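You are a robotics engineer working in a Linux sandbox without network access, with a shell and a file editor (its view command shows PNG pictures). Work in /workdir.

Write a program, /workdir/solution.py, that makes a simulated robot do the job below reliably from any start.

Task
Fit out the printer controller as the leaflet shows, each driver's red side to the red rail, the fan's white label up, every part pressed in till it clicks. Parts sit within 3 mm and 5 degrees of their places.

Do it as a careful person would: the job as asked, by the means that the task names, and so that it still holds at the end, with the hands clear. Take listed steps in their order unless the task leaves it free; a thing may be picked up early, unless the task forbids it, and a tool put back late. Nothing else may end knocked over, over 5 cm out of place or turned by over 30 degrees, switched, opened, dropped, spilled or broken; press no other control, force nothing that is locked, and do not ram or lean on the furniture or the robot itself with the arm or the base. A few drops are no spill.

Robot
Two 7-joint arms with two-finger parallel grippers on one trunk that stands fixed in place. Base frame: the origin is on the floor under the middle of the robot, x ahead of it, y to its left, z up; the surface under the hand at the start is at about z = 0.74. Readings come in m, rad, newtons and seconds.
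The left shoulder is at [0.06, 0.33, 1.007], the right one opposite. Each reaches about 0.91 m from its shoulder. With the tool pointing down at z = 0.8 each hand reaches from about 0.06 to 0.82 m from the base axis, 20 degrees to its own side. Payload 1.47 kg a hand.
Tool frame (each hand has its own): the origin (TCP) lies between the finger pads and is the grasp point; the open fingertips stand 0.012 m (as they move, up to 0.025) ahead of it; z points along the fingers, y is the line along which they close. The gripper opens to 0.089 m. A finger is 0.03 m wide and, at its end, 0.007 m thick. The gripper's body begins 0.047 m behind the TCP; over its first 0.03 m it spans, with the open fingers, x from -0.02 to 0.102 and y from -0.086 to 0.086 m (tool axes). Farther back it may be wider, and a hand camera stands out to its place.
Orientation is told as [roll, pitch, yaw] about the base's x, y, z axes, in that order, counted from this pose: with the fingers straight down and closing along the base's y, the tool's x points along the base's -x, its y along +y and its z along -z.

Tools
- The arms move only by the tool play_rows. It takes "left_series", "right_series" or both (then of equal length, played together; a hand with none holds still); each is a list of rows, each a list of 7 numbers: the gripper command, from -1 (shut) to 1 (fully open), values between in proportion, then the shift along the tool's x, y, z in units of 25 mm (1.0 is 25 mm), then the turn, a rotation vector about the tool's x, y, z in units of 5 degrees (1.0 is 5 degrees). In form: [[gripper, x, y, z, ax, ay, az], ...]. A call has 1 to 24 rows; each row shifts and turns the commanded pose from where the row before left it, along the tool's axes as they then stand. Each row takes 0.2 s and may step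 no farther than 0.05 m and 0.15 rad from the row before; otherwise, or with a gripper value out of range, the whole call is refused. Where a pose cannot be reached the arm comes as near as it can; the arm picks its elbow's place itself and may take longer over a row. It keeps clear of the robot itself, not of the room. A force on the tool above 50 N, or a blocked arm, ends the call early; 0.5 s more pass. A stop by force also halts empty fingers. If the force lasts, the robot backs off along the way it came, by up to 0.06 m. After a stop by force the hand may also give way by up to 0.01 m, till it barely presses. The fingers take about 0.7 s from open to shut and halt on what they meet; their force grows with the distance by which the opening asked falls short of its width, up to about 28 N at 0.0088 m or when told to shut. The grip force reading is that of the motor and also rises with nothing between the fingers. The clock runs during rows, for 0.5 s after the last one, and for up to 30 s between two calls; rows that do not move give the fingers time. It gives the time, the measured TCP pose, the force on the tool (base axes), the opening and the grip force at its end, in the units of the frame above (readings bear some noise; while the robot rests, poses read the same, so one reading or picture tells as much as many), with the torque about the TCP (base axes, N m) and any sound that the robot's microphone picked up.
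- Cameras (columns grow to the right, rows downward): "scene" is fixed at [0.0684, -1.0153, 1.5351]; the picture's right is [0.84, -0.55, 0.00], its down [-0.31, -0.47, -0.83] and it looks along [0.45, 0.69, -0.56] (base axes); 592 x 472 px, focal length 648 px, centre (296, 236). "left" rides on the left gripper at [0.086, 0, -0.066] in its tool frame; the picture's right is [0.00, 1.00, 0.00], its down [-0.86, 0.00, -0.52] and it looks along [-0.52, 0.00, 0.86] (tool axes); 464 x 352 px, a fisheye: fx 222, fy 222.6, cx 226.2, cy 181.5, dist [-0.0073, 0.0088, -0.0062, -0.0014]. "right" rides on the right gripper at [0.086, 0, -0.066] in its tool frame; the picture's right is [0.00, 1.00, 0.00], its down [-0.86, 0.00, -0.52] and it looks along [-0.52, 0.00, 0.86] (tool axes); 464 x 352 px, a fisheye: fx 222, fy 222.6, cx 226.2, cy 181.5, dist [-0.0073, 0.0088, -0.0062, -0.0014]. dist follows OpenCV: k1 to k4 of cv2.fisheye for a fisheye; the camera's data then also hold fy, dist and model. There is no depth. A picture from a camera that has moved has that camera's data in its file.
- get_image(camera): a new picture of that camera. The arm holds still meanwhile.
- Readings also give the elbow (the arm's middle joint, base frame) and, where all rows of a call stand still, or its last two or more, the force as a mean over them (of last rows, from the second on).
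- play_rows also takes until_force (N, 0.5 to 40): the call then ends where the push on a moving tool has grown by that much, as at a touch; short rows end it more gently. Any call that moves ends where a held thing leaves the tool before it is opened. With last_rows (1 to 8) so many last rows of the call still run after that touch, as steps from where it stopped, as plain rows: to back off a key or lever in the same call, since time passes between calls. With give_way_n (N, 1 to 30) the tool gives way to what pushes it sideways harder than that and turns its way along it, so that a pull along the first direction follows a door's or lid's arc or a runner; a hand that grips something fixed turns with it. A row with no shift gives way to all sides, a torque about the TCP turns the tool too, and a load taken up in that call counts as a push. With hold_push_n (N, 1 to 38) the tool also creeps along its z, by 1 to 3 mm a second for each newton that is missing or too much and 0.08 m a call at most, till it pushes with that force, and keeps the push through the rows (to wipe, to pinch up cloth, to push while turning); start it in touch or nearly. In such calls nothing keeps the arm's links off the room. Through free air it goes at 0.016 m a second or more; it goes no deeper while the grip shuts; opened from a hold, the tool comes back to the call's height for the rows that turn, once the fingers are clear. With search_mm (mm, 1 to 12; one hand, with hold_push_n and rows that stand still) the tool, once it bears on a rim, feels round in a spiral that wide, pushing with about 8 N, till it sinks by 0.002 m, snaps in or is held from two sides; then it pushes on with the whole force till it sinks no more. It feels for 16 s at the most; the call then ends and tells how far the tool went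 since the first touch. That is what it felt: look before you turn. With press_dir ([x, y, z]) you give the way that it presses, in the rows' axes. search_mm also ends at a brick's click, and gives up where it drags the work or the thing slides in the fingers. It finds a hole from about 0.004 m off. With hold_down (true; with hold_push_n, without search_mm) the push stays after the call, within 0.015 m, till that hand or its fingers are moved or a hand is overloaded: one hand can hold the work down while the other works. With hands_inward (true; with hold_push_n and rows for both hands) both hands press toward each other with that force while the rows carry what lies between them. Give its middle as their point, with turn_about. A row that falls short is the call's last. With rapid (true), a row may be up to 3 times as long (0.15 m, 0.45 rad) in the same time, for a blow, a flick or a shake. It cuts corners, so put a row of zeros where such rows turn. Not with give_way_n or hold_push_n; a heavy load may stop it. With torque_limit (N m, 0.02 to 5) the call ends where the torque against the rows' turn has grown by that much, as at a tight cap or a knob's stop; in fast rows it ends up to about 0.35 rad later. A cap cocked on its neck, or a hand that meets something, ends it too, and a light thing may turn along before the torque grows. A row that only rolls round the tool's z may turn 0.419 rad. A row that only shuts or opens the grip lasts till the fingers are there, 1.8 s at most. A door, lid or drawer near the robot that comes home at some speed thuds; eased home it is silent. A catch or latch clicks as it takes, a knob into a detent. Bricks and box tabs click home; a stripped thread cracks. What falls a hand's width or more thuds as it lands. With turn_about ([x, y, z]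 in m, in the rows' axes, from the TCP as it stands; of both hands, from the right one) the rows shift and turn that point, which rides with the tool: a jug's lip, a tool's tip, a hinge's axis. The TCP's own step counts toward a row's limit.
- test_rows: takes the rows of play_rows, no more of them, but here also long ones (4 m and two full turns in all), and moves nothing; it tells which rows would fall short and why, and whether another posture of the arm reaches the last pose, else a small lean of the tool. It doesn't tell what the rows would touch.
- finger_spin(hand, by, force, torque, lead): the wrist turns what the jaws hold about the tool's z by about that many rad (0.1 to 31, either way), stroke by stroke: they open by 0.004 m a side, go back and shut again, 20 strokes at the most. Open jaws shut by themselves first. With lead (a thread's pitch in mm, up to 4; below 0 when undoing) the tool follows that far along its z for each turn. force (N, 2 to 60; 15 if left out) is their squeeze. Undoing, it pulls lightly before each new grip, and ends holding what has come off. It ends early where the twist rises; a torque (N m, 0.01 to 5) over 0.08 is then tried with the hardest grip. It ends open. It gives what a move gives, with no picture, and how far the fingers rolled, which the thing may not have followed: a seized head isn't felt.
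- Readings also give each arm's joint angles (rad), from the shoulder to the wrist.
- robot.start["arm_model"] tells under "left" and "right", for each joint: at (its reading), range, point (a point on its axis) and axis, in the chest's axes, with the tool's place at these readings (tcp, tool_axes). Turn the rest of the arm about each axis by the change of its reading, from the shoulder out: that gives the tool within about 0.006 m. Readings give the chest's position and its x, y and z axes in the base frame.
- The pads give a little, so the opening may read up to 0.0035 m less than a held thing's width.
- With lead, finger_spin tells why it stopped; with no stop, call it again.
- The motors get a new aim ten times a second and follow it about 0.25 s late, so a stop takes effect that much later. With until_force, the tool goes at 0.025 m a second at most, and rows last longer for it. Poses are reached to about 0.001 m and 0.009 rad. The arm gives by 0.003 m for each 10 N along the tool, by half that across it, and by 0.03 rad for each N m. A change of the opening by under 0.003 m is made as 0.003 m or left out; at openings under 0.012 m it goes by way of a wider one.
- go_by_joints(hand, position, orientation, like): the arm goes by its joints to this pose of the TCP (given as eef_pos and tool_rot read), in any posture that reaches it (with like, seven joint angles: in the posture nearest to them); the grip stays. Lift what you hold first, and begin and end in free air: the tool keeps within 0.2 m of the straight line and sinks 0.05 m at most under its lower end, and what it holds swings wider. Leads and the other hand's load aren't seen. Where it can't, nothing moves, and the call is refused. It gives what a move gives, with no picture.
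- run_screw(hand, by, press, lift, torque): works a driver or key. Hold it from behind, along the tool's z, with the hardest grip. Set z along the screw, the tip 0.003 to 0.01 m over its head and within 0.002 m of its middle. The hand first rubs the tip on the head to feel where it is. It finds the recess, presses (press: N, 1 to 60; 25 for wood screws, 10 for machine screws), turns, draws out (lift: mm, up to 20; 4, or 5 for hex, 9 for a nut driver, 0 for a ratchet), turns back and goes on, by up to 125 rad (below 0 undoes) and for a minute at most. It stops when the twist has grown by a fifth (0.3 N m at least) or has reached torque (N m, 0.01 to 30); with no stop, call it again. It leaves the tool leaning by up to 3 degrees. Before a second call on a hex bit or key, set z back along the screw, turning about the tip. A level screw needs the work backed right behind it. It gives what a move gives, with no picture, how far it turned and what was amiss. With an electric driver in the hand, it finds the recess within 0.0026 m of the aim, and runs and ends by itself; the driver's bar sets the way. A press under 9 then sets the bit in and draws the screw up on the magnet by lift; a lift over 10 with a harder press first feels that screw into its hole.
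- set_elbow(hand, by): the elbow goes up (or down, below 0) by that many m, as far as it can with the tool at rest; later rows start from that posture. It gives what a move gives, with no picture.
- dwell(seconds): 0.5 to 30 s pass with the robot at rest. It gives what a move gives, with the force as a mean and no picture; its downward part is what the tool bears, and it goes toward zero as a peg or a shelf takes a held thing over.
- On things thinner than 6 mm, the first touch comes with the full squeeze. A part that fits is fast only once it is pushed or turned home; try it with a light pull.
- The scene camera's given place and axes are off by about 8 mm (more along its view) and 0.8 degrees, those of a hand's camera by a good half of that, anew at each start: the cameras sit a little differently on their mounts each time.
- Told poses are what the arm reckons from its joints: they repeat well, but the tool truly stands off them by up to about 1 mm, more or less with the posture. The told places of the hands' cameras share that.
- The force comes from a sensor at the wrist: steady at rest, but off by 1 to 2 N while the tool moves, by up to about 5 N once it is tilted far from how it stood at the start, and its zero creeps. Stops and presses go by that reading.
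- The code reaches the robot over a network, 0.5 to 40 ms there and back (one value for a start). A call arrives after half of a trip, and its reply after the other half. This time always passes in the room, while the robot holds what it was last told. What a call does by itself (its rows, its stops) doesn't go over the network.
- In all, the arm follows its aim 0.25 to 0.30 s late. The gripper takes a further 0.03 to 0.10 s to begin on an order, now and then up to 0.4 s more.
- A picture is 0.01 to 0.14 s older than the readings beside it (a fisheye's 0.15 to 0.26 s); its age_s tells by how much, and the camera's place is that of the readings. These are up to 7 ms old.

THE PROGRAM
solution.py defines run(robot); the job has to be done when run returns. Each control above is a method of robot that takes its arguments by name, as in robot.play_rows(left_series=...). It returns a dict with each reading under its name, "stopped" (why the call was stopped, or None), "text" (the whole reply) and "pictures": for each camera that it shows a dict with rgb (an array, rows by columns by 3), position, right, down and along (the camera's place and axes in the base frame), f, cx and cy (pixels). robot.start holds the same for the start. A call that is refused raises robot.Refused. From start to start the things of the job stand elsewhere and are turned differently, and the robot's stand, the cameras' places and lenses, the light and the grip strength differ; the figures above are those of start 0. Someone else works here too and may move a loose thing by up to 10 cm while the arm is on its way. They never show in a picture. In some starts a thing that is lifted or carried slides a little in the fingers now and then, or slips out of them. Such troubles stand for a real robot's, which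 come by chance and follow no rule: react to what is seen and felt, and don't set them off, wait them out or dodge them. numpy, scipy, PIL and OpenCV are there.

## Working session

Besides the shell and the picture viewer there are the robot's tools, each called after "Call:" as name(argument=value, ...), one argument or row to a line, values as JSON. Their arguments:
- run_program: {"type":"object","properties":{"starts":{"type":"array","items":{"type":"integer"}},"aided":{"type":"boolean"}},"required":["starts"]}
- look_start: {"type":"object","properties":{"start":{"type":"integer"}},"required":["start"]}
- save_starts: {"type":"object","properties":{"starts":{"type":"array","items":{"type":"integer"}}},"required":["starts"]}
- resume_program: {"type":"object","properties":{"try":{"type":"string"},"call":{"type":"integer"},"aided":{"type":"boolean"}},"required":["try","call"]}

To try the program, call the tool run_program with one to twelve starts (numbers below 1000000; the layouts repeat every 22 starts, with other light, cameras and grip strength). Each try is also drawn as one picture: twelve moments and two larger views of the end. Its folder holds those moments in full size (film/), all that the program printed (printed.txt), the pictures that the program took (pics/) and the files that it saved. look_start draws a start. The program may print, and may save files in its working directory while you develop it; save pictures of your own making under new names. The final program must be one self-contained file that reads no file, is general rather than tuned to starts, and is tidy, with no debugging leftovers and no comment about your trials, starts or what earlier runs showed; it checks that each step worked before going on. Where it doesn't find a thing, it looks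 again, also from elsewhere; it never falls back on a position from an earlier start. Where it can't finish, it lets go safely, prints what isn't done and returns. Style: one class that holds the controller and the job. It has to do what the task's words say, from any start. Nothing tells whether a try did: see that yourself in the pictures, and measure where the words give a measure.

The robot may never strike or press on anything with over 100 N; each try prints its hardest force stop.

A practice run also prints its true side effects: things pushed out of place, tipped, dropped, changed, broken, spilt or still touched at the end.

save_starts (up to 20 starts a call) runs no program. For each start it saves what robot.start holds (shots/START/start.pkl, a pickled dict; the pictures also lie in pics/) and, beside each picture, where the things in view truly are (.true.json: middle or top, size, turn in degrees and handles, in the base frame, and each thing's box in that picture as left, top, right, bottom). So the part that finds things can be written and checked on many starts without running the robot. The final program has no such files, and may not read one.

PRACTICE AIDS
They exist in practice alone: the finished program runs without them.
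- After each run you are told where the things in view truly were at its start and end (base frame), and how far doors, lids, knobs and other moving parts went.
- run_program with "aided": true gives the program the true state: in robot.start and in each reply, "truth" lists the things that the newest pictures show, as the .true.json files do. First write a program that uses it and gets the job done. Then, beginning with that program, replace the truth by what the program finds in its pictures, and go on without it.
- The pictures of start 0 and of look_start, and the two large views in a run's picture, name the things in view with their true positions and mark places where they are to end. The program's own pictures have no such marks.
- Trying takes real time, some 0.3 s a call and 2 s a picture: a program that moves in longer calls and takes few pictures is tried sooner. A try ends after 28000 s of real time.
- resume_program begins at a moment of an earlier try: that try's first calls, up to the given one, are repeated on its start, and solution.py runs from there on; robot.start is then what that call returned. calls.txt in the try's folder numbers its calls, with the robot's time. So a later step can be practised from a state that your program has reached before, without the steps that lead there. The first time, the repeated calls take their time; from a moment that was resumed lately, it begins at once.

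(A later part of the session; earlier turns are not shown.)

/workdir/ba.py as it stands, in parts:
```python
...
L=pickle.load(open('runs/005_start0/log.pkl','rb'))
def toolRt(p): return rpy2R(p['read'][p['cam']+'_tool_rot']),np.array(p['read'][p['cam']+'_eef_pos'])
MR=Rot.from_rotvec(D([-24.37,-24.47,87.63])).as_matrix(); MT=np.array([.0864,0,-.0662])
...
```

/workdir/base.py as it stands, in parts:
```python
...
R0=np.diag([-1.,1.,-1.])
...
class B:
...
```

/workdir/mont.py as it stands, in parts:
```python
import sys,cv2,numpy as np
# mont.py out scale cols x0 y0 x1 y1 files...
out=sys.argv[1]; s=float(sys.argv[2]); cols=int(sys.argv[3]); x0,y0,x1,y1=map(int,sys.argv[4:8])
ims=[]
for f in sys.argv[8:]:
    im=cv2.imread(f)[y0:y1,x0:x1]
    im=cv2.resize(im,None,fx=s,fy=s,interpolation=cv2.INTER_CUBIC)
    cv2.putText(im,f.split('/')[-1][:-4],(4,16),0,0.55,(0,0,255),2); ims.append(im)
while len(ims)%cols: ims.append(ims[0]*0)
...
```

View /workdir/tmp/a.png

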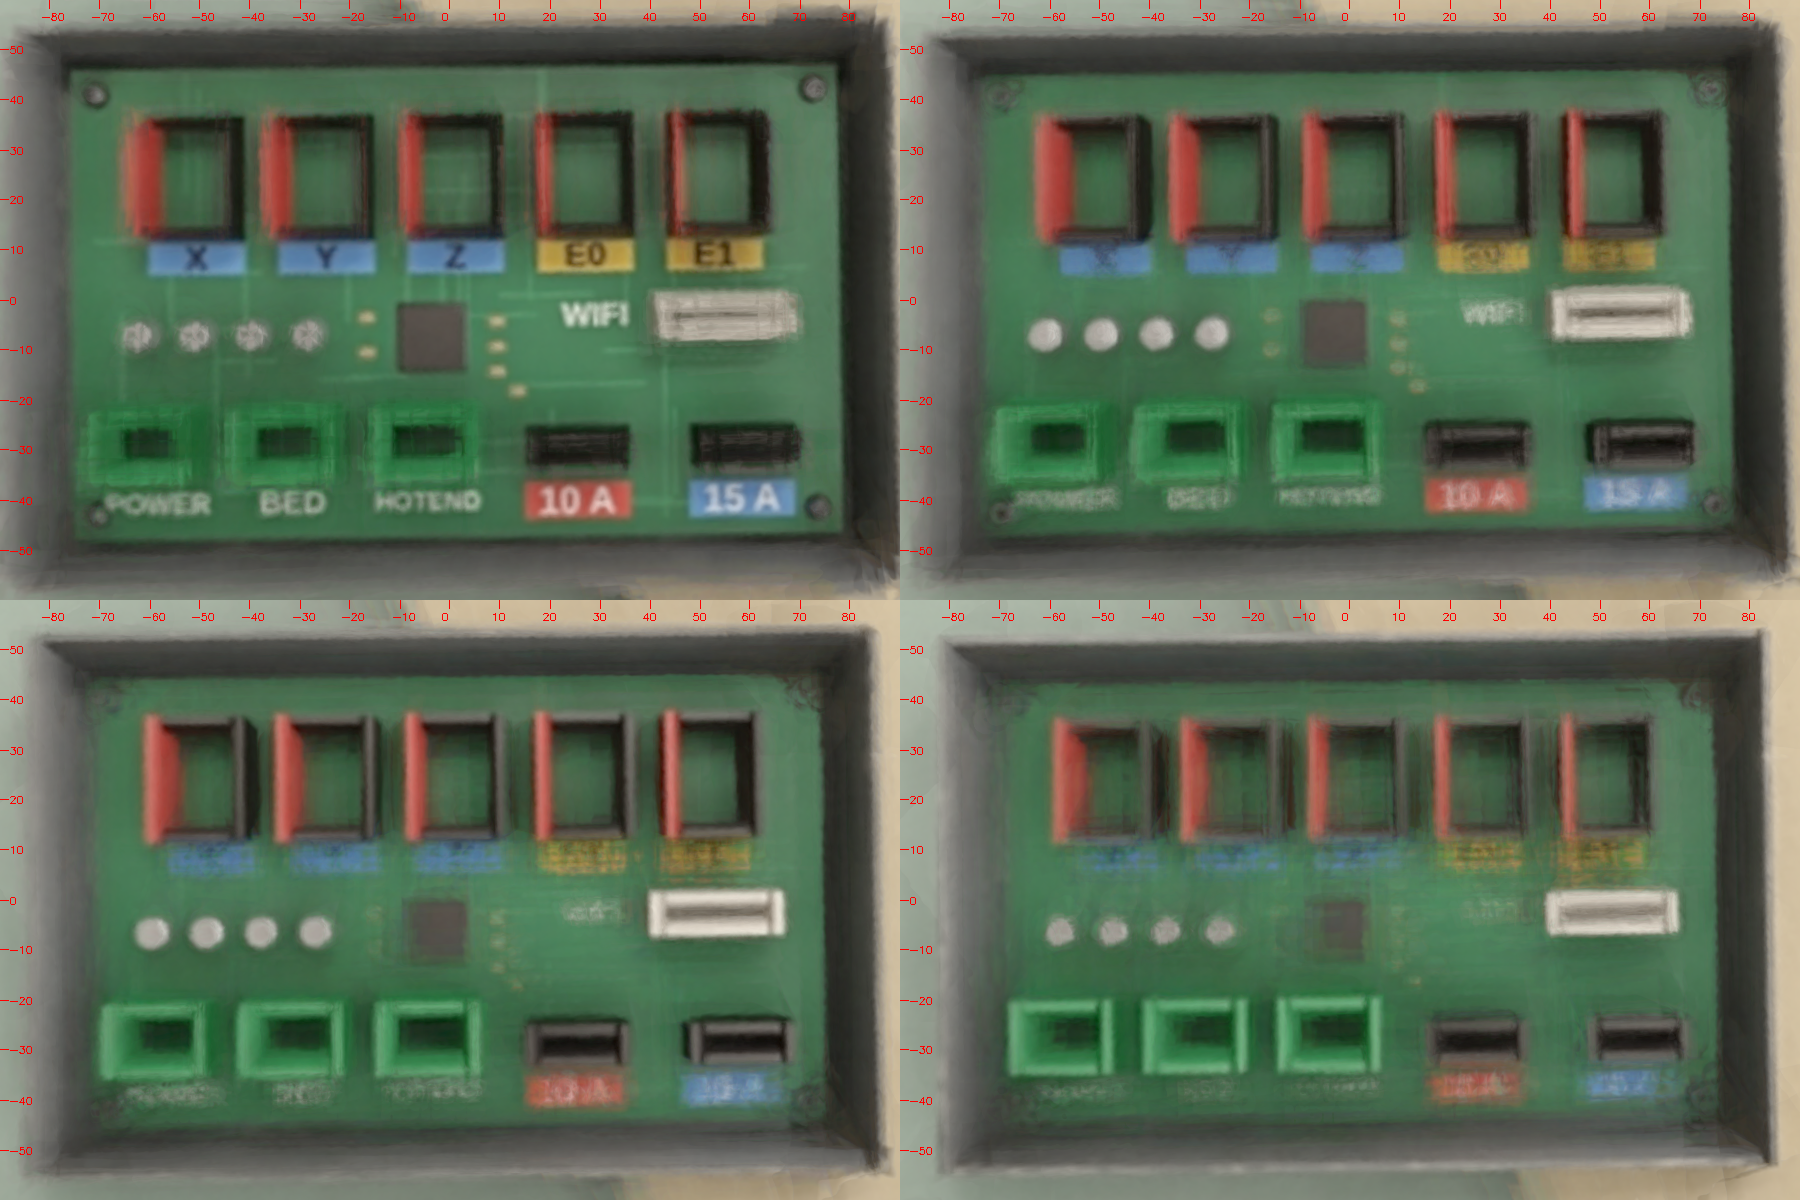

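```bash
cd /workdir; cat > core.py <<'E'
import numpy as np, cv2, pickle, itertools
from types import SimpleNamespace as NS
from scipy.spatial.transform import Rotation as Rot
np.set_printoptions(suppress=True,linewidth=160)
D=np.radians; R0=np.diag([-1.,1.,-1.])
def rot(v): return cv2.Rodrigues(np.asarray(v,float))[0]
def log(R): return Rot.from_matrix(R[:3,:3]).as_rotvec()
def pose(R=np.eye(3),t=(0,0,0)):
    T=np.eye(4); T[:3,:3]=R; T[:3,3]=t; return T
def inv(T): return pose(T[:3,:3].T,-T[:3,:3].T@T[:3,3])
def put(T,X): return np.asarray(X)@T[:3,:3].T+T[:3,3]
def twist(x): return pose(rot(x[3:6]),x[:3])
def untwist(T): return np.r_[T[:3,3],log(T)]
def rpy2R(r): return Rot.from_euler('xyz',r).as_matrix()@R0
MOUNT=pose(rot(D([-24.37,-24.47,87.63])),[.0864,0,-.0662])
def toolT(p): return pose(rpy2R(p['read'][p['cam']+'_tool_rot']),p['read'][p['cam']+'_eef_pos'])
def projc(p,X):
    r=np.hypot(X[...,0],X[...,1])+1e-12; th=np.arctan2(r,X[...,2]); k=p['dist']; t2=np.minimum(th*th,2.2)
    s=th*(1+t2*(k[0]+t2*(k[1]+t2*(k[2]+t2*k[3]))))/r
    return np.stack([p['cx']+p['f']*X[...,0]*s,p['cy']+p['fy']*X[...,1]*s],-1)
def rayc(p,uv):
    uv=np.asarray(uv,float); x=(uv[...,0]-p['cx'])/p['f']; y=(uv[...,1]-p['cy'])/p['fy']; r=np.hypot(x,y)+1e-12; th=r.copy(); k=p['dist']
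    for _ in range(6):
        t2=th*th; th=r/(1+t2*(k[0]+t2*(k[1]+t2*(k[2]+t2*k[3]))))
    return np.stack([np.sin(th)*x/r,np.sin(th)*y/r,np.cos(th)],-1)
_rays={}
def rays(p,ss):
    key=(ss,p['f'],p['cx'],p['cy'])
    if key not in _rays:
        h,w=p['rgb'].shape[:2]; v,u=np.mgrid[:h*ss,:w*ss]; uv=np.stack([u,v],-1)+.5
        if ss>1: uv=uv+np.random.default_rng(0).uniform(-.5,.5,uv.shape)
        _rays[key]=np.ascontiguousarray(rayc(p,uv/ss-.5).transpose(2,0,1),np.float32)
    return _rays[key]
AX=np.vstack([np.eye(3),-np.eye(3)])
def box(mat,x,y,z,cuts=()):
    lo,hi=np.sort([x,y,z],1).T; pl=[np.c_[AX,np.r_[hi,-lo]]]
    for n,q in cuts: n=np.array(n,float)/np.linalg.norm(n); pl.append([[*n,n@q]])
    pl=np.vstack(pl); pl[:,3]*=1e-3
    return NS(mat=mat,planes=pl,lo=lo*1e-3,hi=hi*1e-3)
def sym(a,c=0): return (c-a/2,c+a/2)
def disc(mat,axis,c,r,span):
    o=[i for i in range(3) if i!=axis]; s=[None]*3; s[axis]=span; s[o[0]]=sym(2*r,c[0]); s[o[1]]=sym(2*r,c[1]); cuts=[]
    for a in D([30,60,120,150,210,240,300,330]):
        n=np.zeros(3); n[o]=np.cos(a),np.sin(a); q=n*r; q[o]+=c; cuts.append((n,q))
    return box(mat,*s,cuts)
def frame(mat,c,inner,wall,z,bevel,first=None):
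    out=[]; a,b=inner[0]/2,inner[1]/2
    for s in(-1,1):
        out.append(box(first if first and s<0 else mat,(c[0]+s*a,c[0]+s*(a+wall)),sym(2*(b+wall),c[1]),z,[((-s,0,1),(c[0]+s*a,0,z[1]-bevel))] if bevel else ()))
        out.append(box(mat,sym(2*(a+bevel),c[0]),(c[1]+s*b,c[1]+s*(b+wall)),z,[((0,-s,1),(0,c[1]+s*b,z[1]-bevel))] if bevel else ()))
    return out
GRID=np.array(list(itertools.product((0,.5,1),repeat=3)))
def model(solids):
    lo=np.array([s.lo for s in solids]); hi=np.array([s.hi for s in solids]); n=[len(s.planes) for s in solids]
    return NS(solids=solids,planes=np.vstack([s.planes for s in solids]),first=np.r_[0,np.cumsum(n)],pts=lo[:,None]+GRID*(hi-lo)[:,None],lo=lo.min(0),hi=hi.max(0),mats=np.repeat([s.mat for s in solids],n))
def window(p,m,T,margin):
    uv=projc(p,put(T,m.pts)).reshape(-1,2); h,w=p['rgb'].shape[:2]
    return np.clip(np.r_[np.floor(uv.min(0))-margin,np.ceil(uv.max(0))+margin+1],0,[w,h,w,h]).astype(int)
def render(p,items,roi,ss):
    x0,y0,x1,y1=roi*ss; ray=rays(p,ss)[:,y0:y1,x0:x1]; near=np.zeros(ray.shape[1:],np.float32); face=np.zeros(near.shape,np.int32); base=1
    for m,T in items:
        n=m.planes[:,:3]@T[:3,:3].T; d=m.planes[:,3]+n@T[:3,3]; k=(n/d[:,None]).astype(np.float32)
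        uv=(projc(p,put(T,m.pts))+.5)*ss-[x0,y0]; lo,hi=uv.min(1),uv.max(1); pad=1+.03*(hi-lo).max(1,keepdims=True)
        bb=np.clip(np.c_[lo-pad,hi+pad+1],0,[x1-x0,y1-y0]*2).astype(int)
        for i,(a,b,c,e) in enumerate(bb):
            if a>=c or b>=e: continue
            ids=np.arange(m.first[i],m.first[i+1]); front=d[ids]<0
            if not front.any(): continue
            w=(k[ids]@ray[:,b:e,a:c].reshape(3,-1)).reshape(-1,e-b,c-a); wf=w[front]; enter=wf.min(0)
            hit=(enter>w[~front].max(0))&(enter>near[b:e,a:c])
            near[b:e,a:c][hit]=enter[hit]; face[b:e,a:c][hit]=base+ids[front][wf[:,hit].argmin(0)]
        base+=len(m.planes)
    return face,near
def blur(a,s): return cv2.GaussianBlur(a,(0,0),s,borderType=cv2.BORDER_REPLICATE)
def down(a,ss): return cv2.resize(a,None,fx=1/ss,fy=1/ss,interpolation=cv2.INTER_AREA)
def up(a,ss): return cv2.resize(a,None,fx=ss,fy=ss,interpolation=cv2.INTER_NEAREST)
def paint(obs,face,n,ss):
    f=face.ravel(); cnt=np.bincount(f,minlength=n)[:,None]
    def mean(img): img=up(img,ss).reshape(-1,3); return np.stack([np.bincount(f,img[:,c],n) for c in range(3)],1)/np.maximum(cnt,1)
    free=down((face==0).astype(np.float32),ss); w=(blur(free,.8)**6+1e-9)[...,None]
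    back=(blur(obs*w,2)+.01*blur(obs*w,6))/(blur(w,2)+.01*blur(w,6))[...,None]
    col=mean(obs).astype(np.float32)
    def draw(col,face=face,free=free): col[0]=0; return down(col[face],ss)+back*free[...,None]
    for _ in range(2): col=np.clip(col+mean(obs-blur(draw(col),.6)),0,1).astype(np.float32)
    return draw,col,cnt[:,0]
def band(a,s): return blur(a,s)-blur(a,3*s+1.5)
def measure(p,items,roi,sigma,ss=2,movers=(0,),full=False):
    x0,y0,x1,y1=roi; obs=p['rgb'][y0:y1,x0:x1].astype(np.float32)/255
    face,near=render(p,items,roi,ss); first=np.cumsum([1]+[len(m.planes) for m,_ in items])
    draw,col,cnt=paint(obs,face,first[-1],ss); syn=draw(col); bs=band(syn,np.hypot(sigma,.5)); r=band(obs,sigma)-bs
    gx=cv2.Sobel(bs,cv2.CV_32F,1,0,scale=1/8); gy=cv2.Sobel(bs,cv2.CV_32F,0,1,scale=1/8)
    edge=cv2.morphologyEx(face.astype(np.float32),cv2.MORPH_GRADIENT,np.ones((2,2)))>0; k=np.ones((2*int(ss*(sigma+.8))+1,)*2,np.uint8)
    front=cv2.dilate(np.where(edge,near,0),k)[::ss,::ss]; out=[]
    e=np.sqrt((r*r).sum(2)); g=np.sqrt((gx*gx+gy*gy).sum(2)); wt=1/(1+(e/(.02+.5*sigma*g))**2)/(.03+g)
    for i in movers:
        own=(face>=first[i])&(face<first[i+1]); mine=cv2.dilate(np.where(edge&own,near,0),k)[::ss,::ss]
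        v,u=np.nonzero((mine>0)&(mine>=front)); T=items[i][1]
        X=rays(p,1)[:,v+y0,u+x0].T/mine[v,u,None]; P=put(inv(T),X); uv=projc(p,X)
        A=np.stack([(projc(p,X+1e-5*T[:3,a])-uv)/1e-5 for a in range(3)],-1)
        A=np.concatenate([A,np.cross(P[:,None],A)],-1)
        J=-(gx[v,u,:,None]*A[:,None,0]+gy[v,u,:,None]*A[:,None,1]); Jw=(J*wt[v,u,None,None]).reshape(-1,6)
        out.append((Jw.T@J.reshape(-1,6),Jw.T@r[v,u].ravel()))
    if full: return NS(out=out,obs=obs,syn=syn,r=r,wt=wt*(front>0),draw=draw,col=col,face=face,cnt=cnt)
    return out
def fit(p,m,T,others=(),sig=(2.5,2.5,1.5,1.5,1,.7,.7,.7)):
    for s in sig:
        (H,g),=measure(p,[(m,T),*others],window(p,m,T,8),s)
        T=T@twist(np.linalg.solve(H+np.diag([1e4]*3+[3]*3),g))
    return T,H
def show(p,items,roi,scale=4):
    face,_=render(p,items,roi,scale); x0,y0,x1,y1=roi
    im=cv2.resize(np.ascontiguousarray(p['rgb'][y0:y1,x0:x1,::-1]),None,fx=scale,fy=scale,interpolation=cv2.INTER_CUBIC); im=(255*(im/255)**.75).astype(np.uint8)
    f=cv2.medianBlur(face.astype(np.float32),3); e=cv2.morphologyEx(f,cv2.MORPH_GRADIENT,np.ones((2,2)))>0; im[e]=im[e]//2+np.array([127,0,127],np.uint8); return im
E
cat > shapes.py <<'E'
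from core import *
CASE=dict(rim=10.,depth=10,wall=2.5,pcbx=156,pcby=96,dx=-53.,dp=26.5,dy=25,dw=15.6,dl=20.6,dwall=2.2,dh=7.5,db=1.,
 px=-60.,pp=27.5,py=-28.,pw=16.,pl=10.5,pwall=2.5,ph=9.5,pb=1.2,fx=25.,fp=33.,fy=-29.,fw=15.6,fl=3.,fwall=2.7,fh=7.,fb=1.2,
 wx=53.,wy=-3.,ww=22.,wl=3.5,wwall=2.7,wh=8.,wb=1.2,lx=-53.,ly=8.,lw=20.,ll=7.,kx=25.,kp=33.,ky=-40.5,kw=21.5,kl=7.2,cx=-5.,cy=-8.,cs=13.,ch=1.5,ex=-61.5,ep=11.,ey=-7.,er=3.1,eh=6.)
def case(q):
    q=NS(**q); S=frame('grey',(0,0),(168-2*q.wall,108-2*q.wall),q.wall,(-q.depth,q.rim),0)
    S+=[box('grey',sym(166),sym(106),(-q.depth,-q.depth+2)),box('pcb',sym(q.pcbx),sym(q.pcby),(-1.6,0))]
    for i in range(5):
        S+=frame('black',(q.dx+i*q.dp,q.dy),(q.dw,q.dl),q.dwall,(0,q.dh),q.db,'red')
        S.append(box('blue' if i<3 else 'yellow',sym(q.lw,q.lx+i*q.dp),sym(q.ll,q.ly),(0,.1)))
    for i in range(3): S+=frame('green',(q.px+i*q.pp,q.py),(q.pw,q.pl),q.pwall,(0,q.ph),q.pb)+[box('pcb',sym(q.pw,q.px+i*q.pp),sym(q.pl,q.py),(0,.1))]
    for i in range(2): S+=frame('black',(q.fx+i*q.fp,q.fy),(q.fw,q.fl),q.fwall,(0,q.fh),q.fb)+[box(('red','blue')[i],sym(q.kw,q.kx+i*q.kp),sym(q.kl,q.ky),(0,.1)),box('black',sym(q.fw,q.fx+i*q.fp),sym(q.fl,q.fy),(0,.1))]
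    S+=frame('white',(q.wx,q.wy),(q.ww,q.wl),q.wwall,(0,q.wh),q.wb)
    S.append(box('black',sym(q.cs,q.cx),sym(q.cs,q.cy),(0,q.ch)))
    for i in range(4): S.append(disc('silver',2,(q.ex+i*q.ep,q.ey),q.er,(0,q.eh)))
    return model(S)
def fingers(w,tip):
    S=[]
    for s in(-1,1):
        S+=[box('black',sym(32),(s*w/2,s*(w/2+6.5)),(tip-45,tip)),box('black',sym(26),(s*(w/2+6),s*(w/2+14)),(tip-55,tip-16)),box('black',sym(30),(s*(w/2+2),s*(w/2+24)),(tip-65,tip-40))]
    return model(S)
E
cat > t1.py <<'E'
from shapes import *
import time
L=pickle.load(open('runs/005_start0/log.pkl','rb')); B=pickle.load(open('tmp/ba0.pkl','rb'))
W=pose(B['Rk'],B['o'])@pose(t=[.0015,.0005,0]); m=case(CASE); m0=B['m']
Mt=pose(rot(m0[3:])@MOUNT[:3,:3],MOUNT[:3,3]+m0[:3]); F=(fingers(88.9,12),inv(Mt))
Ts=[]
for k,p in enumerate(L[4:18]):
    T=inv(pose(*B['Rt'][k]))@W; t0=time.time()
    T2,H=fit(p,m,T,[F]); print(k,(untwist(inv(T)@T2)*[1e3,1e3,1e3,57,57,57]).round(2),round(time.time()-t0,2)); Ts.append(T2)
pickle.dump(Ts,open('tmp/Ts.pkl','wb'))
cv2.imwrite('tmp/a.png',show(L[8],[(m,Ts[4]),F],np.array([40,60,420,350]),4))
E
python3 t1.py
```

```text
0 [ 0.21  0.06 -1.81 -0.93 -0.04  0.1 ] 0.43
1 [-0.15 -0.26 -2.43 -1.73  0.    0.2 ] 0.3
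2 [ 0.47  0.26 -1.64 -0.89  0.02  0.33] 0.33
3 [ 0.24 -0.64 -1.28 -0.72  0.33  0.15] 0.4
4 [-0.12 -0.61 -2.48 -1.55  0.29  0.19] 0.35
5 [-0.18 -1.13 -1.4  -0.84  0.02  0.49] 0.31
6 [-0.5  -0.77 -2.19 -1.82  0.09  0.21] 0.26
7 [ 0.07 -1.06 -0.9  -0.68  0.1   0.51] 0.3
8 [-1.2  -1.01 -1.95 -0.71  0.14  0.29] 0.4
9 [-1.64 -0.48 -1.33 -0.56  0.01  0.38] 0.3
10 [-0.82 -0.54 -2.11 -1.54 -0.28  0.33] 0.24
11 [-0.26 -0.16 -0.57 -1.42 -0.08  0.61] 0.48
12 [-0.4   0.33 -1.25 -1.23 -0.29  0.01] 0.32
13 [ 0.04 -0.23 -1.07 -0.87  0.22  0.49] 0.31
```

View /workdir/tmp/a.png

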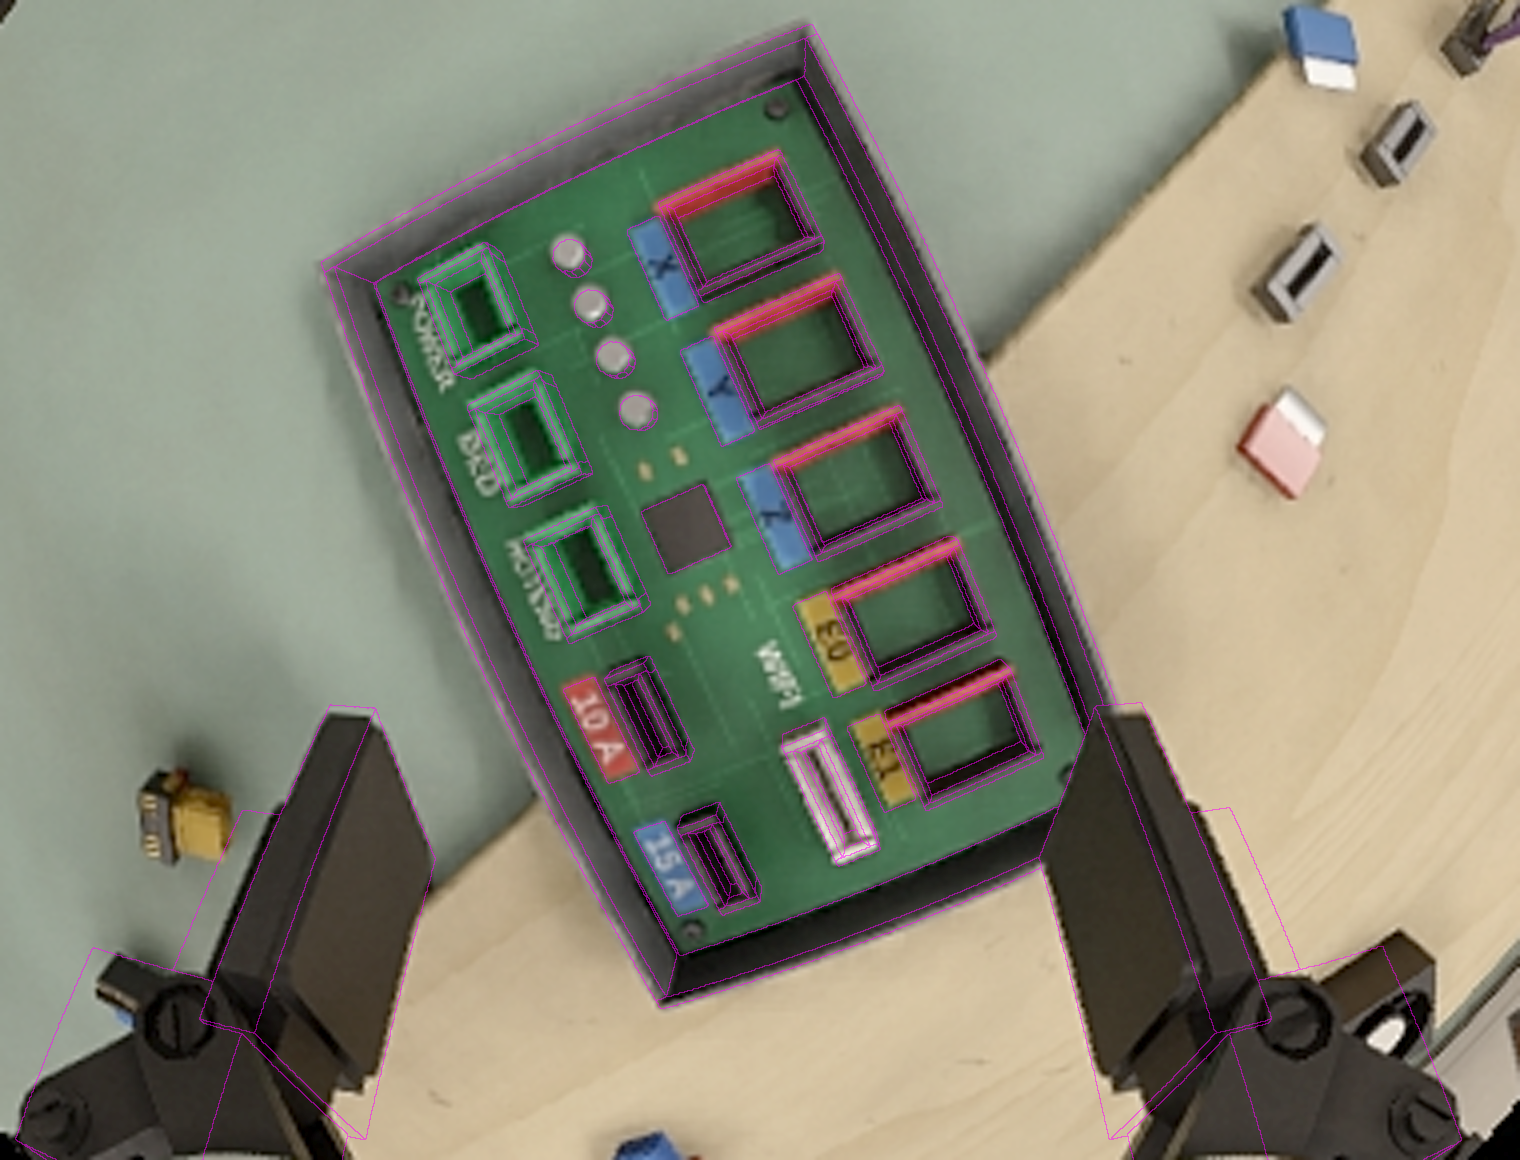

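```bash
cd /workdir; cat > dims.py <<'E'
from core import *
import core
def refine(build,q,free,obs,iters=3,ss=3,sig=(1,.7,.7,.7,.7,.7),step=.2,intr=False,shared=None,prior=1.0,verbose=True):
    """obs: list of [p,T,others]; shared: list of (group id, camera pose in world) -> one pose per group"""
    q=dict(q); n=len(free)+3*intr
    for it in range(iters):
        m=build(q); plus=[(build({**q,k:q[k]+step}),build({**q,k:q[k]-step})) for k in free]
        N=n+6*len(obs); H=np.zeros((N,N)); g=np.zeros(N); tot=0
        for j,(p,T,oth) in enumerate(obs):
            roi=window(p,m,T,8); s=sig[it]; M=measure(p,[(m,T),*oth],roi,s,ss,full=True); sel=M.wt>0
            def img(mm,TT,pp=p):
                f,_=render(pp,[(mm,TT),*oth],roi,ss); f=np.where(M.cnt[f]>0,f,M.face)
                return M.draw(M.col,f,down((f==0).astype(np.float32),ss))
            J=[(img(a,T)-img(b,T))/(2*step) for a,b in plus]
            if intr:
                for d in (lambda s:dict(f=p['f']+s,fy=p['fy']+s),lambda s:dict(cx=p['cx']+s/2),lambda s:dict(cy=p['cy']+s/2)):
                    J.append((img(m,T,{**p,**d(.5)})-img(m,T,{**p,**d(-.5)})))
            size=np.linalg.norm(m.hi-m.lo)/2; U=np.array([1e-3]*3+[1e-3/size*1.5]*3)
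            for a in range(6): e=np.eye(6)[a]*U*step; J.append((img(m,T@twist(e))-img(m,T@twist(-e)))/(2*step))
            J=np.stack([band(x,np.hypot(s,.5))[sel].ravel() for x in J],1).astype(float); w=np.repeat(M.wt[sel],3); r=M.r[sel].ravel()
            ids=np.r_[:n,n+6*j:n+6*j+6]; H[np.ix_(ids,ids)]+=(J*w[:,None]).T@J; g[ids]+=J.T@(w*r); tot+=np.abs(r).mean()
        if shared:
            for a in range(len(obs)):
                for b in range(a):
                    if shared[a][0]==shared[b][0]:
                        e=untwist(inv(shared[a][1]@obs[a][1])@shared[b][1]@obs[b][1])/U; Wt=np.diag(np.r_[[30.]*3,(U[3:]/.003)**2])
                        ia,ib=slice(n+6*a,n+6*a+6),slice(n+6*b,n+6*b+6)
                        H[ia,ia]+=Wt;H[ib,ib]+=Wt;H[ia,ib]-=Wt;H[ib,ia]-=Wt; g[ia]+=Wt@e; g[ib]-=Wt@e
        x=np.linalg.solve(H+np.eye(N)*prior,g)*1.2
        for k,d in zip(free,x): q[k]+=float(np.clip(d,-.8,.8))
        for j,o in enumerate(obs):
            o[1]=o[1]@twist(x[n+6*j:n+6*j+6]*U)
            if intr: d=x[n-3:n]; o[0].update(f=o[0]['f']+d[0],fy=o[0]['fy']+d[0],cx=o[0]['cx']+d[1]/2,cy=o[0]['cy']+d[2]/2)
        core._rays.clear()
        if verbose: print(it,round(tot/len(obs),5),'maxstep',abs(x[:len(free)]).max().round(2),[round(obs[0][0][k],2) for k in('f','cx','cy')],flush=True)
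    print({k:round(v,2) for k,v in q.items()}); return q
E
cat > t2.py <<'E'
from shapes import *
from dims import refine
L=pickle.load(open('runs/005_start0/log.pkl','rb')); B=pickle.load(open('tmp/ba0.pkl','rb')); Ts=pickle.load(open('tmp/Ts.pkl','rb')); m0=B['m']
Mt=pose(rot(m0[3:])@MOUNT[:3,:3],MOUNT[:3,3]+m0[:3]); F=(fingers(88.9,12),inv(Mt))
obs=[[p,T,[F]] for p,T in zip(L[4:18],Ts)]
q=refine(case,CASE,[k for k in CASE],obs,iters=6,ss=2,sig=(1.3,1,.7,.7,.7,.7),step=.25)
pickle.dump((q,[o[1] for o in obs]),open('tmp/case1.pkl','wb'))
E
export OMP_NUM_THREADS=1 OPENBLAS_NUM_THREADS=1; time python3 t2.py
```

```text
0 0.02399 maxstep 0.83 [222.0, 226.2, 181.5]
1 0.02477 maxstep 0.26 [222.0, 226.2, 181.5]
2 0.02763 maxstep 0.16 [222.0, 226.2, 181.5]
3 0.02699 maxstep 0.16 [222.0, 226.2, 181.5]
4 0.02646 maxstep 0.15 [222.0, 226.2, 181.5]
5 0.02601 maxstep 0.12 [222.0, 226.2, 181.5]
{'rim': 9.92, 'depth': 10.29, 'wall': 1.82, 'pcbx': 155.42, 'pcby': 94.99, 'dx': -52.63, 'dp': 26.29, 'dy': 24.97, 'dw': 14.44, 'dl': 19.83, 'dwall': 2.78, 'dh': 8.09, 'db': 1.12, 'px': -60.34, 'pp': 27.28, 'py': -27.64, 'pw': 15.44, 'pl': 9.65, 'pwall': 2.87, 'ph': 9.11, 'pb': 1.05, 'fx': 24.49, 'fp': 32.98, 'fy': -29.29, 'fw': 16.02, 'fl': 2.81, 'fwall': 2.76, 'fh': 7.48, 'fb': 0.97, 'wx': 52.54, 'wy': -3.19, 'ww': 22.05, 'wl': 3.17, 'wwall': 2.69, 'wh': 8.15, 'wb': 0.92, 'lx': -52.62, 'ly': 8.77, 'lw': 19.47, 'll': 6.39, 'kx': 24.12, 'kp': 33.2, 'ky': -40.45, 'kw': 21.08, 'kl': 6.47, 'cx': -5.08, 'cy': -7.07, 'cs': 13.63, 'ch': 1.63, 'ex': -62.21, 'ep': 11.03, 'ey': -6.2, 'er': 3.16, 'eh': 5.39}
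real	2m38.923s
user	2m36.975s
sys	0m1.419s
```

```bash
cd /workdir; export OMP_NUM_THREADS=1 OPENBLAS_NUM_THREADS=1; cat > t3.py <<'E'
from shapes import *
from dims import refine
from scipy.optimize import least_squares
import core
L=pickle.load(open('runs/005_start0/log.pkl','rb')); q,Ts=pickle.load(open('tmp/case1.pkl','rb')); B=pickle.load(open('tmp/ba0.pkl','rb')); m0=B['m']
Mt=pose(rot(m0[3:])@MOUNT[:3,:3],MOUNT[:3,3]+m0[:3]); F=(fingers(88.9,12),inv(Mt)); V=L[4:18]; m=case(q)
def handeye(Ts,scale=False):
    W0=toolT(V[0])@Mt@Ts[0]
    def mount(x): return pose(rot(x[3:6])@MOUNT[:3,:3],MOUNT[:3,3]+x[:3])
    def f(x):
        return np.hstack([untwist(inv(W0@twist(x[6:12]))@toolT(p)@mount(x)@pose(T[:3,:3],T[:3,3]*(1+x[12]*scale)))/([.0002]*3+[.002]*3) for p,T in zip(V,Ts)]+[x[12]/.05])
    s=least_squares(f,np.r_[m0,np.zeros(7)],x_scale=.001); r=s.fun[:-1].reshape(-1,6)*([.2]*3+[.115]*3)
    print('mount',(s.x[:3]*1e3).round(2),np.degrees(s.x[3:6]).round(2),'scale',s.x[12].round(4),'res',r.std(0).round(2),'sd',(np.sqrt(np.diag(np.linalg.inv(s.jac.T@s.jac)))[:6]*[1e3,1e3,1e3,57,57,57]).round(2))
    W=W0@twist(s.x[6:12]); print('case',W[:3,3].round(4),W[:3,2].round(4)); return mount(s.x),r
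M1,r=handeye(Ts); handeye(Ts,True); print(r.round(2))
obs=[[dict(p),T,[F]] for p,T in zip(V,Ts)]
refine(case,q,['rim','dh','ph'],obs,iters=6,ss=2,sig=(.7,)*6,step=.25,intr=True)
M2,_=handeye([o[1] for o in obs]);handeye([o[1] for o in obs],True)
pickle.dump(M1,open('tmp/mount0.pkl','wb'))
E
time python3 t3.py
```

```text
mount [5.92 0.67 4.37] [-0.33  0.   -0.46] scale 0.0 res [0.23 0.13 0.42 0.35 0.15 0.1 ] sd [0.09 0.17 0.22 0.04 0.03 0.12]
case [ 0.5071 -0.0878  0.7584] [-0.1019  0.0083  0.9948]
mount [2.84 0.65 8.77] [-0.33  0.   -0.45] scale -0.035 res [0.21 0.14 0.28 0.35 0.15 0.1 ] sd [0.51 0.17 0.75 0.04 0.03 0.12]
case [ 0.5071 -0.0877  0.7585] [-0.1019  0.0084  0.9948]
[[-0.24 -0.11 -0.02  0.23  0.07 -0.  ]
 [-0.26 -0.2  -0.71 -0.28 -0.11 -0.08]
 [-0.21  0.26 -0.02  0.24  0.1  -0.04]
 [-0.08  0.14  0.18  0.02  0.23 -0.1 ]
 [-0.23 -0.12 -0.52 -0.37  0.   -0.05]
 [ 0.27 -0.12 -0.22  0.28 -0.04  0.1 ]
 [-0.03 -0.   -0.39 -0.72 -0.09 -0.01]
 [ 0.26  0.06  0.21  0.46  0.11  0.13]
 [-0.01 -0.19 -0.41 -0.02  0.13 -0.03]
 [-0.27  0.09  0.2   0.19 -0.23  0.01]
 [-0.04  0.1  -0.05 -0.48 -0.14 -0.05]
 [ 0.22 -0.03  0.91  0.09  0.    0.11]
 [ 0.12  0.06  0.3  -0.14 -0.24 -0.18]
 [ 0.51  0.05  0.55  0.5   0.21  0.18]]
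0 0.02565 maxstep 0.05 [np.float64(222.09), np.float64(226.28), np.float64(181.52)]
1 0.02549 maxstep 0.05 [np.float64(222.16), np.float64(226.32), np.float64(181.53)]
2 0.0254 maxstep 0.04 [np.float64(222.22), np.float64(226.37), np.float64(181.54)]
3 0.02537 maxstep 0.04 [np.float64(222.25), np.float64(226.4), np.float64(181.55)]
4 0.02533 maxstep 0.03 [np.float64(222.28), np.float64(226.43), np.float64(181.56)]
5 0.02532 maxstep 0.02 [np.float64(222.3), np.float64(226.44), np.float64(181.57)]
{'rim': 10.14, 'depth': 10.29, 'wall': 1.82, 'pcbx': 155.42, 'pcby': 94.99, 'dx': -52.63, 'dp': 26.29, 'dy': 24.97, 'dw': 14.44, 'dl': 19.83, 'dwall': 2.78, 'dh': 8.1, 'db': 1.12, 'px': -60.34, 'pp': 27.28, 'py': -27.64, 'pw': 15.44, 'pl': 9.65, 'pwall': 2.87, 'ph': 8.99, 'pb': 1.05, 'fx': 24.49, 'fp': 32.98, 'fy': -29.29, 'fw': 16.02, 'fl': 2.81, 'fwall': 2.76, 'fh': 7.48, 'fb': 0.97, 'wx': 52.54, 'wy': -3.19, 'ww': 22.05, 'wl': 3.17, 'wwall': 2.69, 'wh': 8.15, 'wb': 0.92, 'lx': -52.62, 'ly': 8.77, 'lw': 19.47, 'll': 6.39, 'kx': 24.12, 'kp': 33.2, 'ky': -40.45, 'kw': 21.08, 'kl': 6.47, 'cx': -5.08, 'cy': -7.07, 'cs': 13.63, 'ch': 1.63, 'ex': -62.21, 'ep': 11.03, 'ey': -6.2, 'er': 3.16, 'eh': 5.39}
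mount [6.01 0.58 4.32] [-0.33 -0.04 -0.62] scale 0.0 res [0.19 0.12 0.37 0.33 0.18 0.08] sd [0.09 0.17 0.22 0.04 0.03 0.12]
case [ 0.5071 -0.0878  0.7584] [-0.1014  0.008   0.9948]
mount [3.61 0.57 7.75] [-0.33 -0.04 -0.62] scale -0.0273 res [0.18 0.13 0.27 0.33 0.18 0.08] sd [0.51 0.17 0.76 0.04 0.03 0.12]
case [ 0.5071 -0.0878  0.7585] [-0.1014  0.008   0.9948]
real	0m38.376s
user	0m37.631s
sys	0m0.600s
```

```bash
cd /workdir; export OMP_NUM_THREADS=1 OPENBLAS_NUM_THREADS=1; python3 - <<'E'
s=open('core.py').read()
s=s.replace("out.append((Jw.T@J.reshape(-1,6),Jw.T@r[v,u].ravel()))","out.append((Jw.T@J.reshape(-1,6),Jw.T@r[v,u].ravel())); last=(v,u,J,gx,gy)")
s=s.replace("return NS(out=out,","return NS(last=last,out=out,")
open('core.py','w').write(s)
E
cat > dims.py <<'E'
from core import *
import core
U=np.array([1e-3]*3+[.02]*3)
def refine(build,q,free,obs,iters=3,ss=3,sig=(.7,)*20,step=.3,intr=False,shared=None,prior=.3,verbose=True,tie=(.0002,.002)):
    """obs: list of [p,T,others]; shared: list of (group id, camera pose in world)"""
    q=dict(q); n=len(free)+3*intr
    for it in range(iters):
        m=build(q); plus=[(build({**q,k:q[k]+step}),build({**q,k:q[k]-step})) for k in free]
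        N=n+6*len(obs); H=np.zeros((N,N)); g=np.zeros(N); tot=0
        for j,(p,T,oth) in enumerate(obs):
            roi=window(p,m,T,8); s=sig[it]; M=measure(p,[(m,T),*oth],roi,s,ss,full=True); v,u,Jp,gx,gy=M.last
            def img(mm,TT,pp=p):
                f,_=render(pp,[(mm,TT),*oth],roi,ss); f=np.where((M.cnt[f]>0)|(f==0),f,M.face)
                return M.draw(M.col,f,down((f==0).astype(np.float32),ss))
            J=[band((img(a,T)-img(b,T))/(2*step),np.hypot(s,.5))[v,u].ravel() for a,b in plus]
            if intr:
                a,b=gx[v,u],gy[v,u]; J+=[-(a*(u+roi[0]-p['cx'])[:,None]+b*(v+roi[1]-p['cy'])[:,None]).ravel()/p['f'],-a.ravel(),-b.ravel()]
            J=np.column_stack(J+[Jp.reshape(-1,6)*U]).astype(float); w=np.repeat(M.wt[v,u],3); r=M.r[v,u].ravel()
            ids=np.r_[:n,n+6*j:n+6*j+6]; H[np.ix_(ids,ids)]+=(J*w[:,None]).T@J; g[ids]+=J.T@(w*r); tot+=np.abs(r).mean()
        if shared:
            for a in range(len(obs)):
                for b in range(a):
                    if shared[a][0]==shared[b][0]:
                        e=untwist(inv(shared[a][1]@obs[a][1])@shared[b][1]@obs[b][1])/U; Wt=np.diag((U/np.repeat(tie,3))**2)*.1
                        ia,ib=slice(n+6*a,n+6*a+6),slice(n+6*b,n+6*b+6)
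                        H[ia,ia]+=Wt;H[ib,ib]+=Wt;H[ia,ib]-=Wt;H[ib,ia]-=Wt; g[ia]+=Wt@e; g[ib]-=Wt@e
        x=np.linalg.solve(H+np.diag([prior]*n+[.02]*(N-n)),g)*1.3
        for k,d in zip(free,x): q[k]+=float(np.clip(d,-.8,.8))
        for j,o in enumerate(obs):
            o[1]=o[1]@twist(x[n+6*j:n+6*j+6]*U)
            if intr: d=x[n-3:n]; o[0].update(f=o[0]['f']+d[0],fy=o[0]['fy']+d[0],cx=o[0]['cx']+d[1],cy=o[0]['cy']+d[2])
        if intr: core._rays.clear()
        if verbose: print(it,round(float(tot/len(obs)),5),'maxstep',abs(x[:len(free)]).max().round(2),[round(float(obs[0][0][k]),2) for k in('f','cx','cy')],flush=True)
    print({k:round(v,2) for k,v in q.items()}); return q
E
python3 - <<'E'
s=open('t3.py').read()
s=s[:s.index("M1,r=handeye")]+'''
import sys
intr=sys.argv[1]=='1'
obs=[[dict(p),T,[F]] for p,T in zip(V,Ts)]
q=refine(case,q,list(q),obs,iters=7,ss=2,step=.35,intr=intr)
M2,r=handeye([o[1] for o in obs]);handeye([o[1] for o in obs],True); print(r.round(2))
pickle.dump((q,[o[1] for o in obs],M2),open('tmp/case2_%d.pkl'%intr,'wb'))
'''
open('t3.py','w').write(s)
E
python3 t3.py 0 > tmp/o0 & python3 t3.py 1 > tmp/o1; wait; cat tmp/o0; head -12 tmp/o1
```

```text
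0 0.02433 maxstep 0.15 [222.0, 226.2, 181.5]
1 0.02392 maxstep 0.15 [222.0, 226.2, 181.5]
2 0.02364 maxstep 0.15 [222.0, 226.2, 181.5]
3 0.0234 maxstep 0.15 [222.0, 226.2, 181.5]
4 0.0232 maxstep 0.16 [222.0, 226.2, 181.5]
5 0.02304 maxstep 0.13 [222.0, 226.2, 181.5]
6 0.02291 maxstep 0.12 [222.0, 226.2, 181.5]
{'rim': 9.97, 'depth': 10.3, 'wall': 1.76, 'pcbx': 154.72, 'pcby': 94.53, 'dx': -52.45, 'dp': 26.13, 'dy': 24.96, 'dw': 13.82, 'dl': 19.38, 'dwall': 2.99, 'dh': 8.02, 'db': 1.26, 'px': -60.32, 'pp': 27.08, 'py': -27.24, 'pw': 14.65, 'pl': 8.74, 'pwall': 3.11, 'ph': 8.88, 'pb': 1.13, 'fx': 24.07, 'fp': 32.99, 'fy': -29.19, 'fw': 15.98, 'fl': 2.95, 'fwall': 2.71, 'fh': 7.83, 'fb': 0.86, 'wx': 51.97, 'wy': -3.11, 'ww': 21.1, 'wl': 2.68, 'wwall': 2.96, 'wh': 8.04, 'wb': 1.04, 'lx': -52.39, 'ly': 8.82, 'lw': 19.39, 'll': 6.35, 'kx': 23.88, 'kp': 33.14, 'ky': -40.3, 'kw': 21.02, 'kl': 6.44, 'cx': -5.18, 'cy': -6.94, 'cs': 13.6, 'ch': 1.65, 'ex': -62.18, 'ep': 11.01, 'ey': -6.05, 'er': 3.13, 'eh': 5.3}
mount [5.59 1.   4.79] [-0.29  0.   -0.29] scale 0.0 res [0.19 0.12 0.23 0.23 0.1  0.06] sd [0.09 0.17 0.22 0.04 0.03 0.12]
case [ 0.5072 -0.0879  0.7585] [-0.1014  0.0032  0.9948]
mount [4.27 0.98 6.68] [-0.29  0.   -0.29] scale -0.015 res [0.19 0.13 0.18 0.23 0.1  0.06] sd [0.52 0.17 0.76 0.04 0.03 0.12]
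case [ 0.5072 -0.0879  0.7585] [-0.1014  0.0032  0.9948]
[[-0.2  -0.14 -0.    0.11  0.07  0.  ]
 [-0.23 -0.26 -0.41 -0.02 -0.02 -0.05]
 [-0.27  0.13  0.15  0.01  0.22  0.  ]
 [-0.01  0.12  0.1  -0.03  0.12 -0.08]
 [-0.23 -0.12 -0.19 -0.21  0.02 -0.04]
 [ 0.27 -0.12 -0.2   0.11 -0.06  0.02]
 [ 0.03 -0.02 -0.38 -0.42 -0.    0.02]
 [ 0.18 -0.04  0.1   0.22 -0.02  0.07]
 [ 0.19 -0.07 -0.16  0.03 -0.   -0.02]
 [-0.15  0.09  0.19 -0.03 -0.12 -0.04]
 [ 0.    0.13  0.01 -0.37 -0.12 -0.04]
 [-0.06  0.08  0.4   0.37  0.04  0.05]
 [ 0.17  0.09  0.19 -0.14 -0.18 -0.05]
 [ 0.29  0.12  0.2   0.37  0.07  0.15]]
0 0.02433 maxstep 0.15 [221.83, 225.93, 181.53]
1 0.02392 maxstep 0.15 [221.63, 225.86, 181.52]
2 0.02363 maxstep 0.15 [221.48, 225.85, 181.5]
3 0.02339 maxstep 0.16 [221.33, 225.81, 181.44]
4 0.02319 maxstep 0.16 [221.22, 225.79, 181.4]
5 0.02302 maxstep 0.13 [221.14, 225.79, 181.4]
6 0.0229 maxstep 0.11 [221.13, 225.8, 181.43]
{'rim': 10.01, 'depth': 10.28, 'wall': 1.76, 'pcbx': 154.76, 'pcby': 94.55, 'dx': -52.46, 'dp': 26.13, 'dy': 24.96, 'dw': 13.82, 'dl': 19.38, 'dwall': 2.99, 'dh': 8.02, 'db': 1.26, 'px': -60.33, 'pp': 27.08, 'py': -27.24, 'pw': 14.67, 'pl': 8.75, 'pwall': 3.1, 'ph': 8.88, 'pb': 1.13, 'fx': 24.07, 'fp': 32.99, 'fy': -29.19, 'fw': 15.98, 'fl': 2.96, 'fwall': 2.71, 'fh': 7.83, 'fb': 0.86, 'wx': 51.96, 'wy': -3.11, 'ww': 21.12, 'wl': 2.7, 'wwall': 2.96, 'wh': 8.04, 'wb': 1.03, 'lx': -52.4, 'ly': 8.82, 'lw': 19.39, 'll': 6.36, 'kx': 23.88, 'kp': 33.17, 'ky': -40.31, 'kw': 21.01, 'kl': 6.44, 'cx': -5.19, 'cy': -6.94, 'cs': 13.6, 'ch': 1.64, 'ex': -62.18, 'ep': 11.01, 'ey': -6.05, 'er': 3.13, 'eh': 5.29}
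mount [5.24 0.96 5.15] [-0.21  0.05 -0.25] scale 0.0 res [0.19 0.12 0.2  0.22 0.09 0.06] sd [0.09 0.17 0.22 0.04 0.03 0.12]
case [ 0.5072 -0.0879  0.7586] [-0.1012  0.0033  0.9949]
mount [4.28 0.95 6.52] [-0.21  0.05 -0.25] scale -0.011 res [0.19 0.13 0.17 0.22 0.1  0.06] sd [0.52 0.17 0.77 0.04 0.03 0.12]
case [ 0.5072 -0.0879  0.7586] [-0.1012  0.0033  0.9949]
```

```bash
cd /workdir; export OMP_NUM_THREADS=1 OPENBLAS_NUM_THREADS=1; python3 - <<'E'
s=open('shapes.py').read()
s=s.replace("(168-2*q.wall,108-2*q.wall)","(q.ox-2*q.wall,q.oy-2*q.wall)").replace("sym(166),sym(106)","sym(q.ox-2),sym(q.oy-2)")
open('shapes.py','w').write(s)
s=open('t3.py').read()
s=s.replace("q,Ts=pickle.load(open('tmp/case1.pkl','rb'))","q,Ts,_=pickle.load(open('tmp/case2_0.pkl','rb')); fixed=dict(dx=-52,dp=26,dy=25,px=-60,pp=27,py=-27,fx=24,fp=33,fy=-29,wx=52,wy=-3,lx=-52,kx=24,kp=33,cx=-5,cy=-7,ex=-62,ep=11,ey=-6); q.update(fixed,ox=168,oy=108,pcbx=154,pcby=94,dw=13.4,dl=19,pw=14.3,pl=8.3,ww=20.6,wl=2.4,fw=15.4,fl=2.4,fwall=3,wall=2)")
s=s.replace("q=refine(case,q,list(q),obs,iters=7","q=refine(case,q,[k for k in q if k not in fixed],obs,iters=10").replace("case2_%d","case3_%d")
open('t3.py','w').write(s)
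s=open('dims.py').read()
s=s.replace("np.clip(d,-.8,.8)","np.clip(d*1.5,-.8,.8)")
open('dims.py','w').write(s)
E
python3 t3.py 0 > tmp/o0 & python3 t3.py 1 > tmp/o1; wait; sed -n 8,15p tmp/o0; sed -n '10p;12,15p' tmp/o1
```

```text
7 0.02262 maxstep 0.03 [222.0, 226.2, 181.5]
8 0.02262 maxstep 0.03 [222.0, 226.2, 181.5]
9 0.02262 maxstep 0.04 [222.0, 226.2, 181.5]
{'rim': 9.89, 'depth': 10.58, 'wall': 1.88, 'pcbx': 154.34, 'pcby': 94.36, 'dx': -52, 'dp': 26, 'dy': 25, 'dw': 13.57, 'dl': 19.16, 'dwall': 3.08, 'dh': 7.92, 'db': 1.39, 'px': -60, 'pp': 27, 'py': -27, 'pw': 14.22, 'pl': 8.23, 'pwall': 3.29, 'ph': 8.83, 'pb': 1.32, 'fx': 24, 'fp': 33, 'fy': -29, 'fw': 15.12, 'fl': 2.26, 'fwall': 3.03, 'fh': 7.76, 'fb': 1.15, 'wx': 52, 'wy': -3, 'ww': 20.61, 'wl': 2.36, 'wwall': 3.12, 'wh': 7.85, 'wb': 1.15, 'lx': -52, 'ly': 8.85, 'lw': 19.33, 'll': 6.31, 'kx': 24, 'kp': 33, 'ky': -40.19, 'kw': 20.97, 'kl': 6.44, 'cx': -5, 'cy': -7, 'cs': 13.53, 'ch': 1.67, 'ex': -62, 'ep': 11, 'ey': -6, 'er': 3.13, 'eh': 5.2, 'ox': 168.07, 'oy': 108.32}
mount [5.4  1.16 4.94] [-0.33  0.01 -0.12] scale 0.0 res [0.18 0.13 0.19 0.21 0.1  0.07] sd [0.09 0.17 0.22 0.04 0.03 0.12]
case [ 0.507  -0.0879  0.7587] [-0.1036  0.0007  0.9946]
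mount [4.33 1.15 6.48] [-0.33  0.01 -0.12] scale -0.0123 res [0.17 0.13 0.15 0.21 0.1  0.07] sd [0.52 0.17 0.77 0.04 0.03 0.12]
case [ 0.507  -0.0879  0.7587] [-0.1036  0.0007  0.9946]
9 0.02262 maxstep 0.04 [222.41, 225.62, 182.06]
mount [5.55 1.11 4.72] [-0.21 -0.14 -0.07] scale 0.0 res [0.17 0.13 0.2  0.22 0.1  0.06] sd [0.09 0.17 0.22 0.04 0.03 0.12]
case [ 0.5071 -0.0879  0.7586] [-0.1037  0.0006  0.9946]
mount [4.33 1.1  6.48] [-0.21 -0.14 -0.07] scale -0.014 res [0.17 0.13 0.16 0.22 0.1  0.06] sd [0.52 0.17 0.77 0.04 0.03 0.12]
case [ 0.507  -0.0878  0.7587] [-0.1037  0.0006  0.9946]
```

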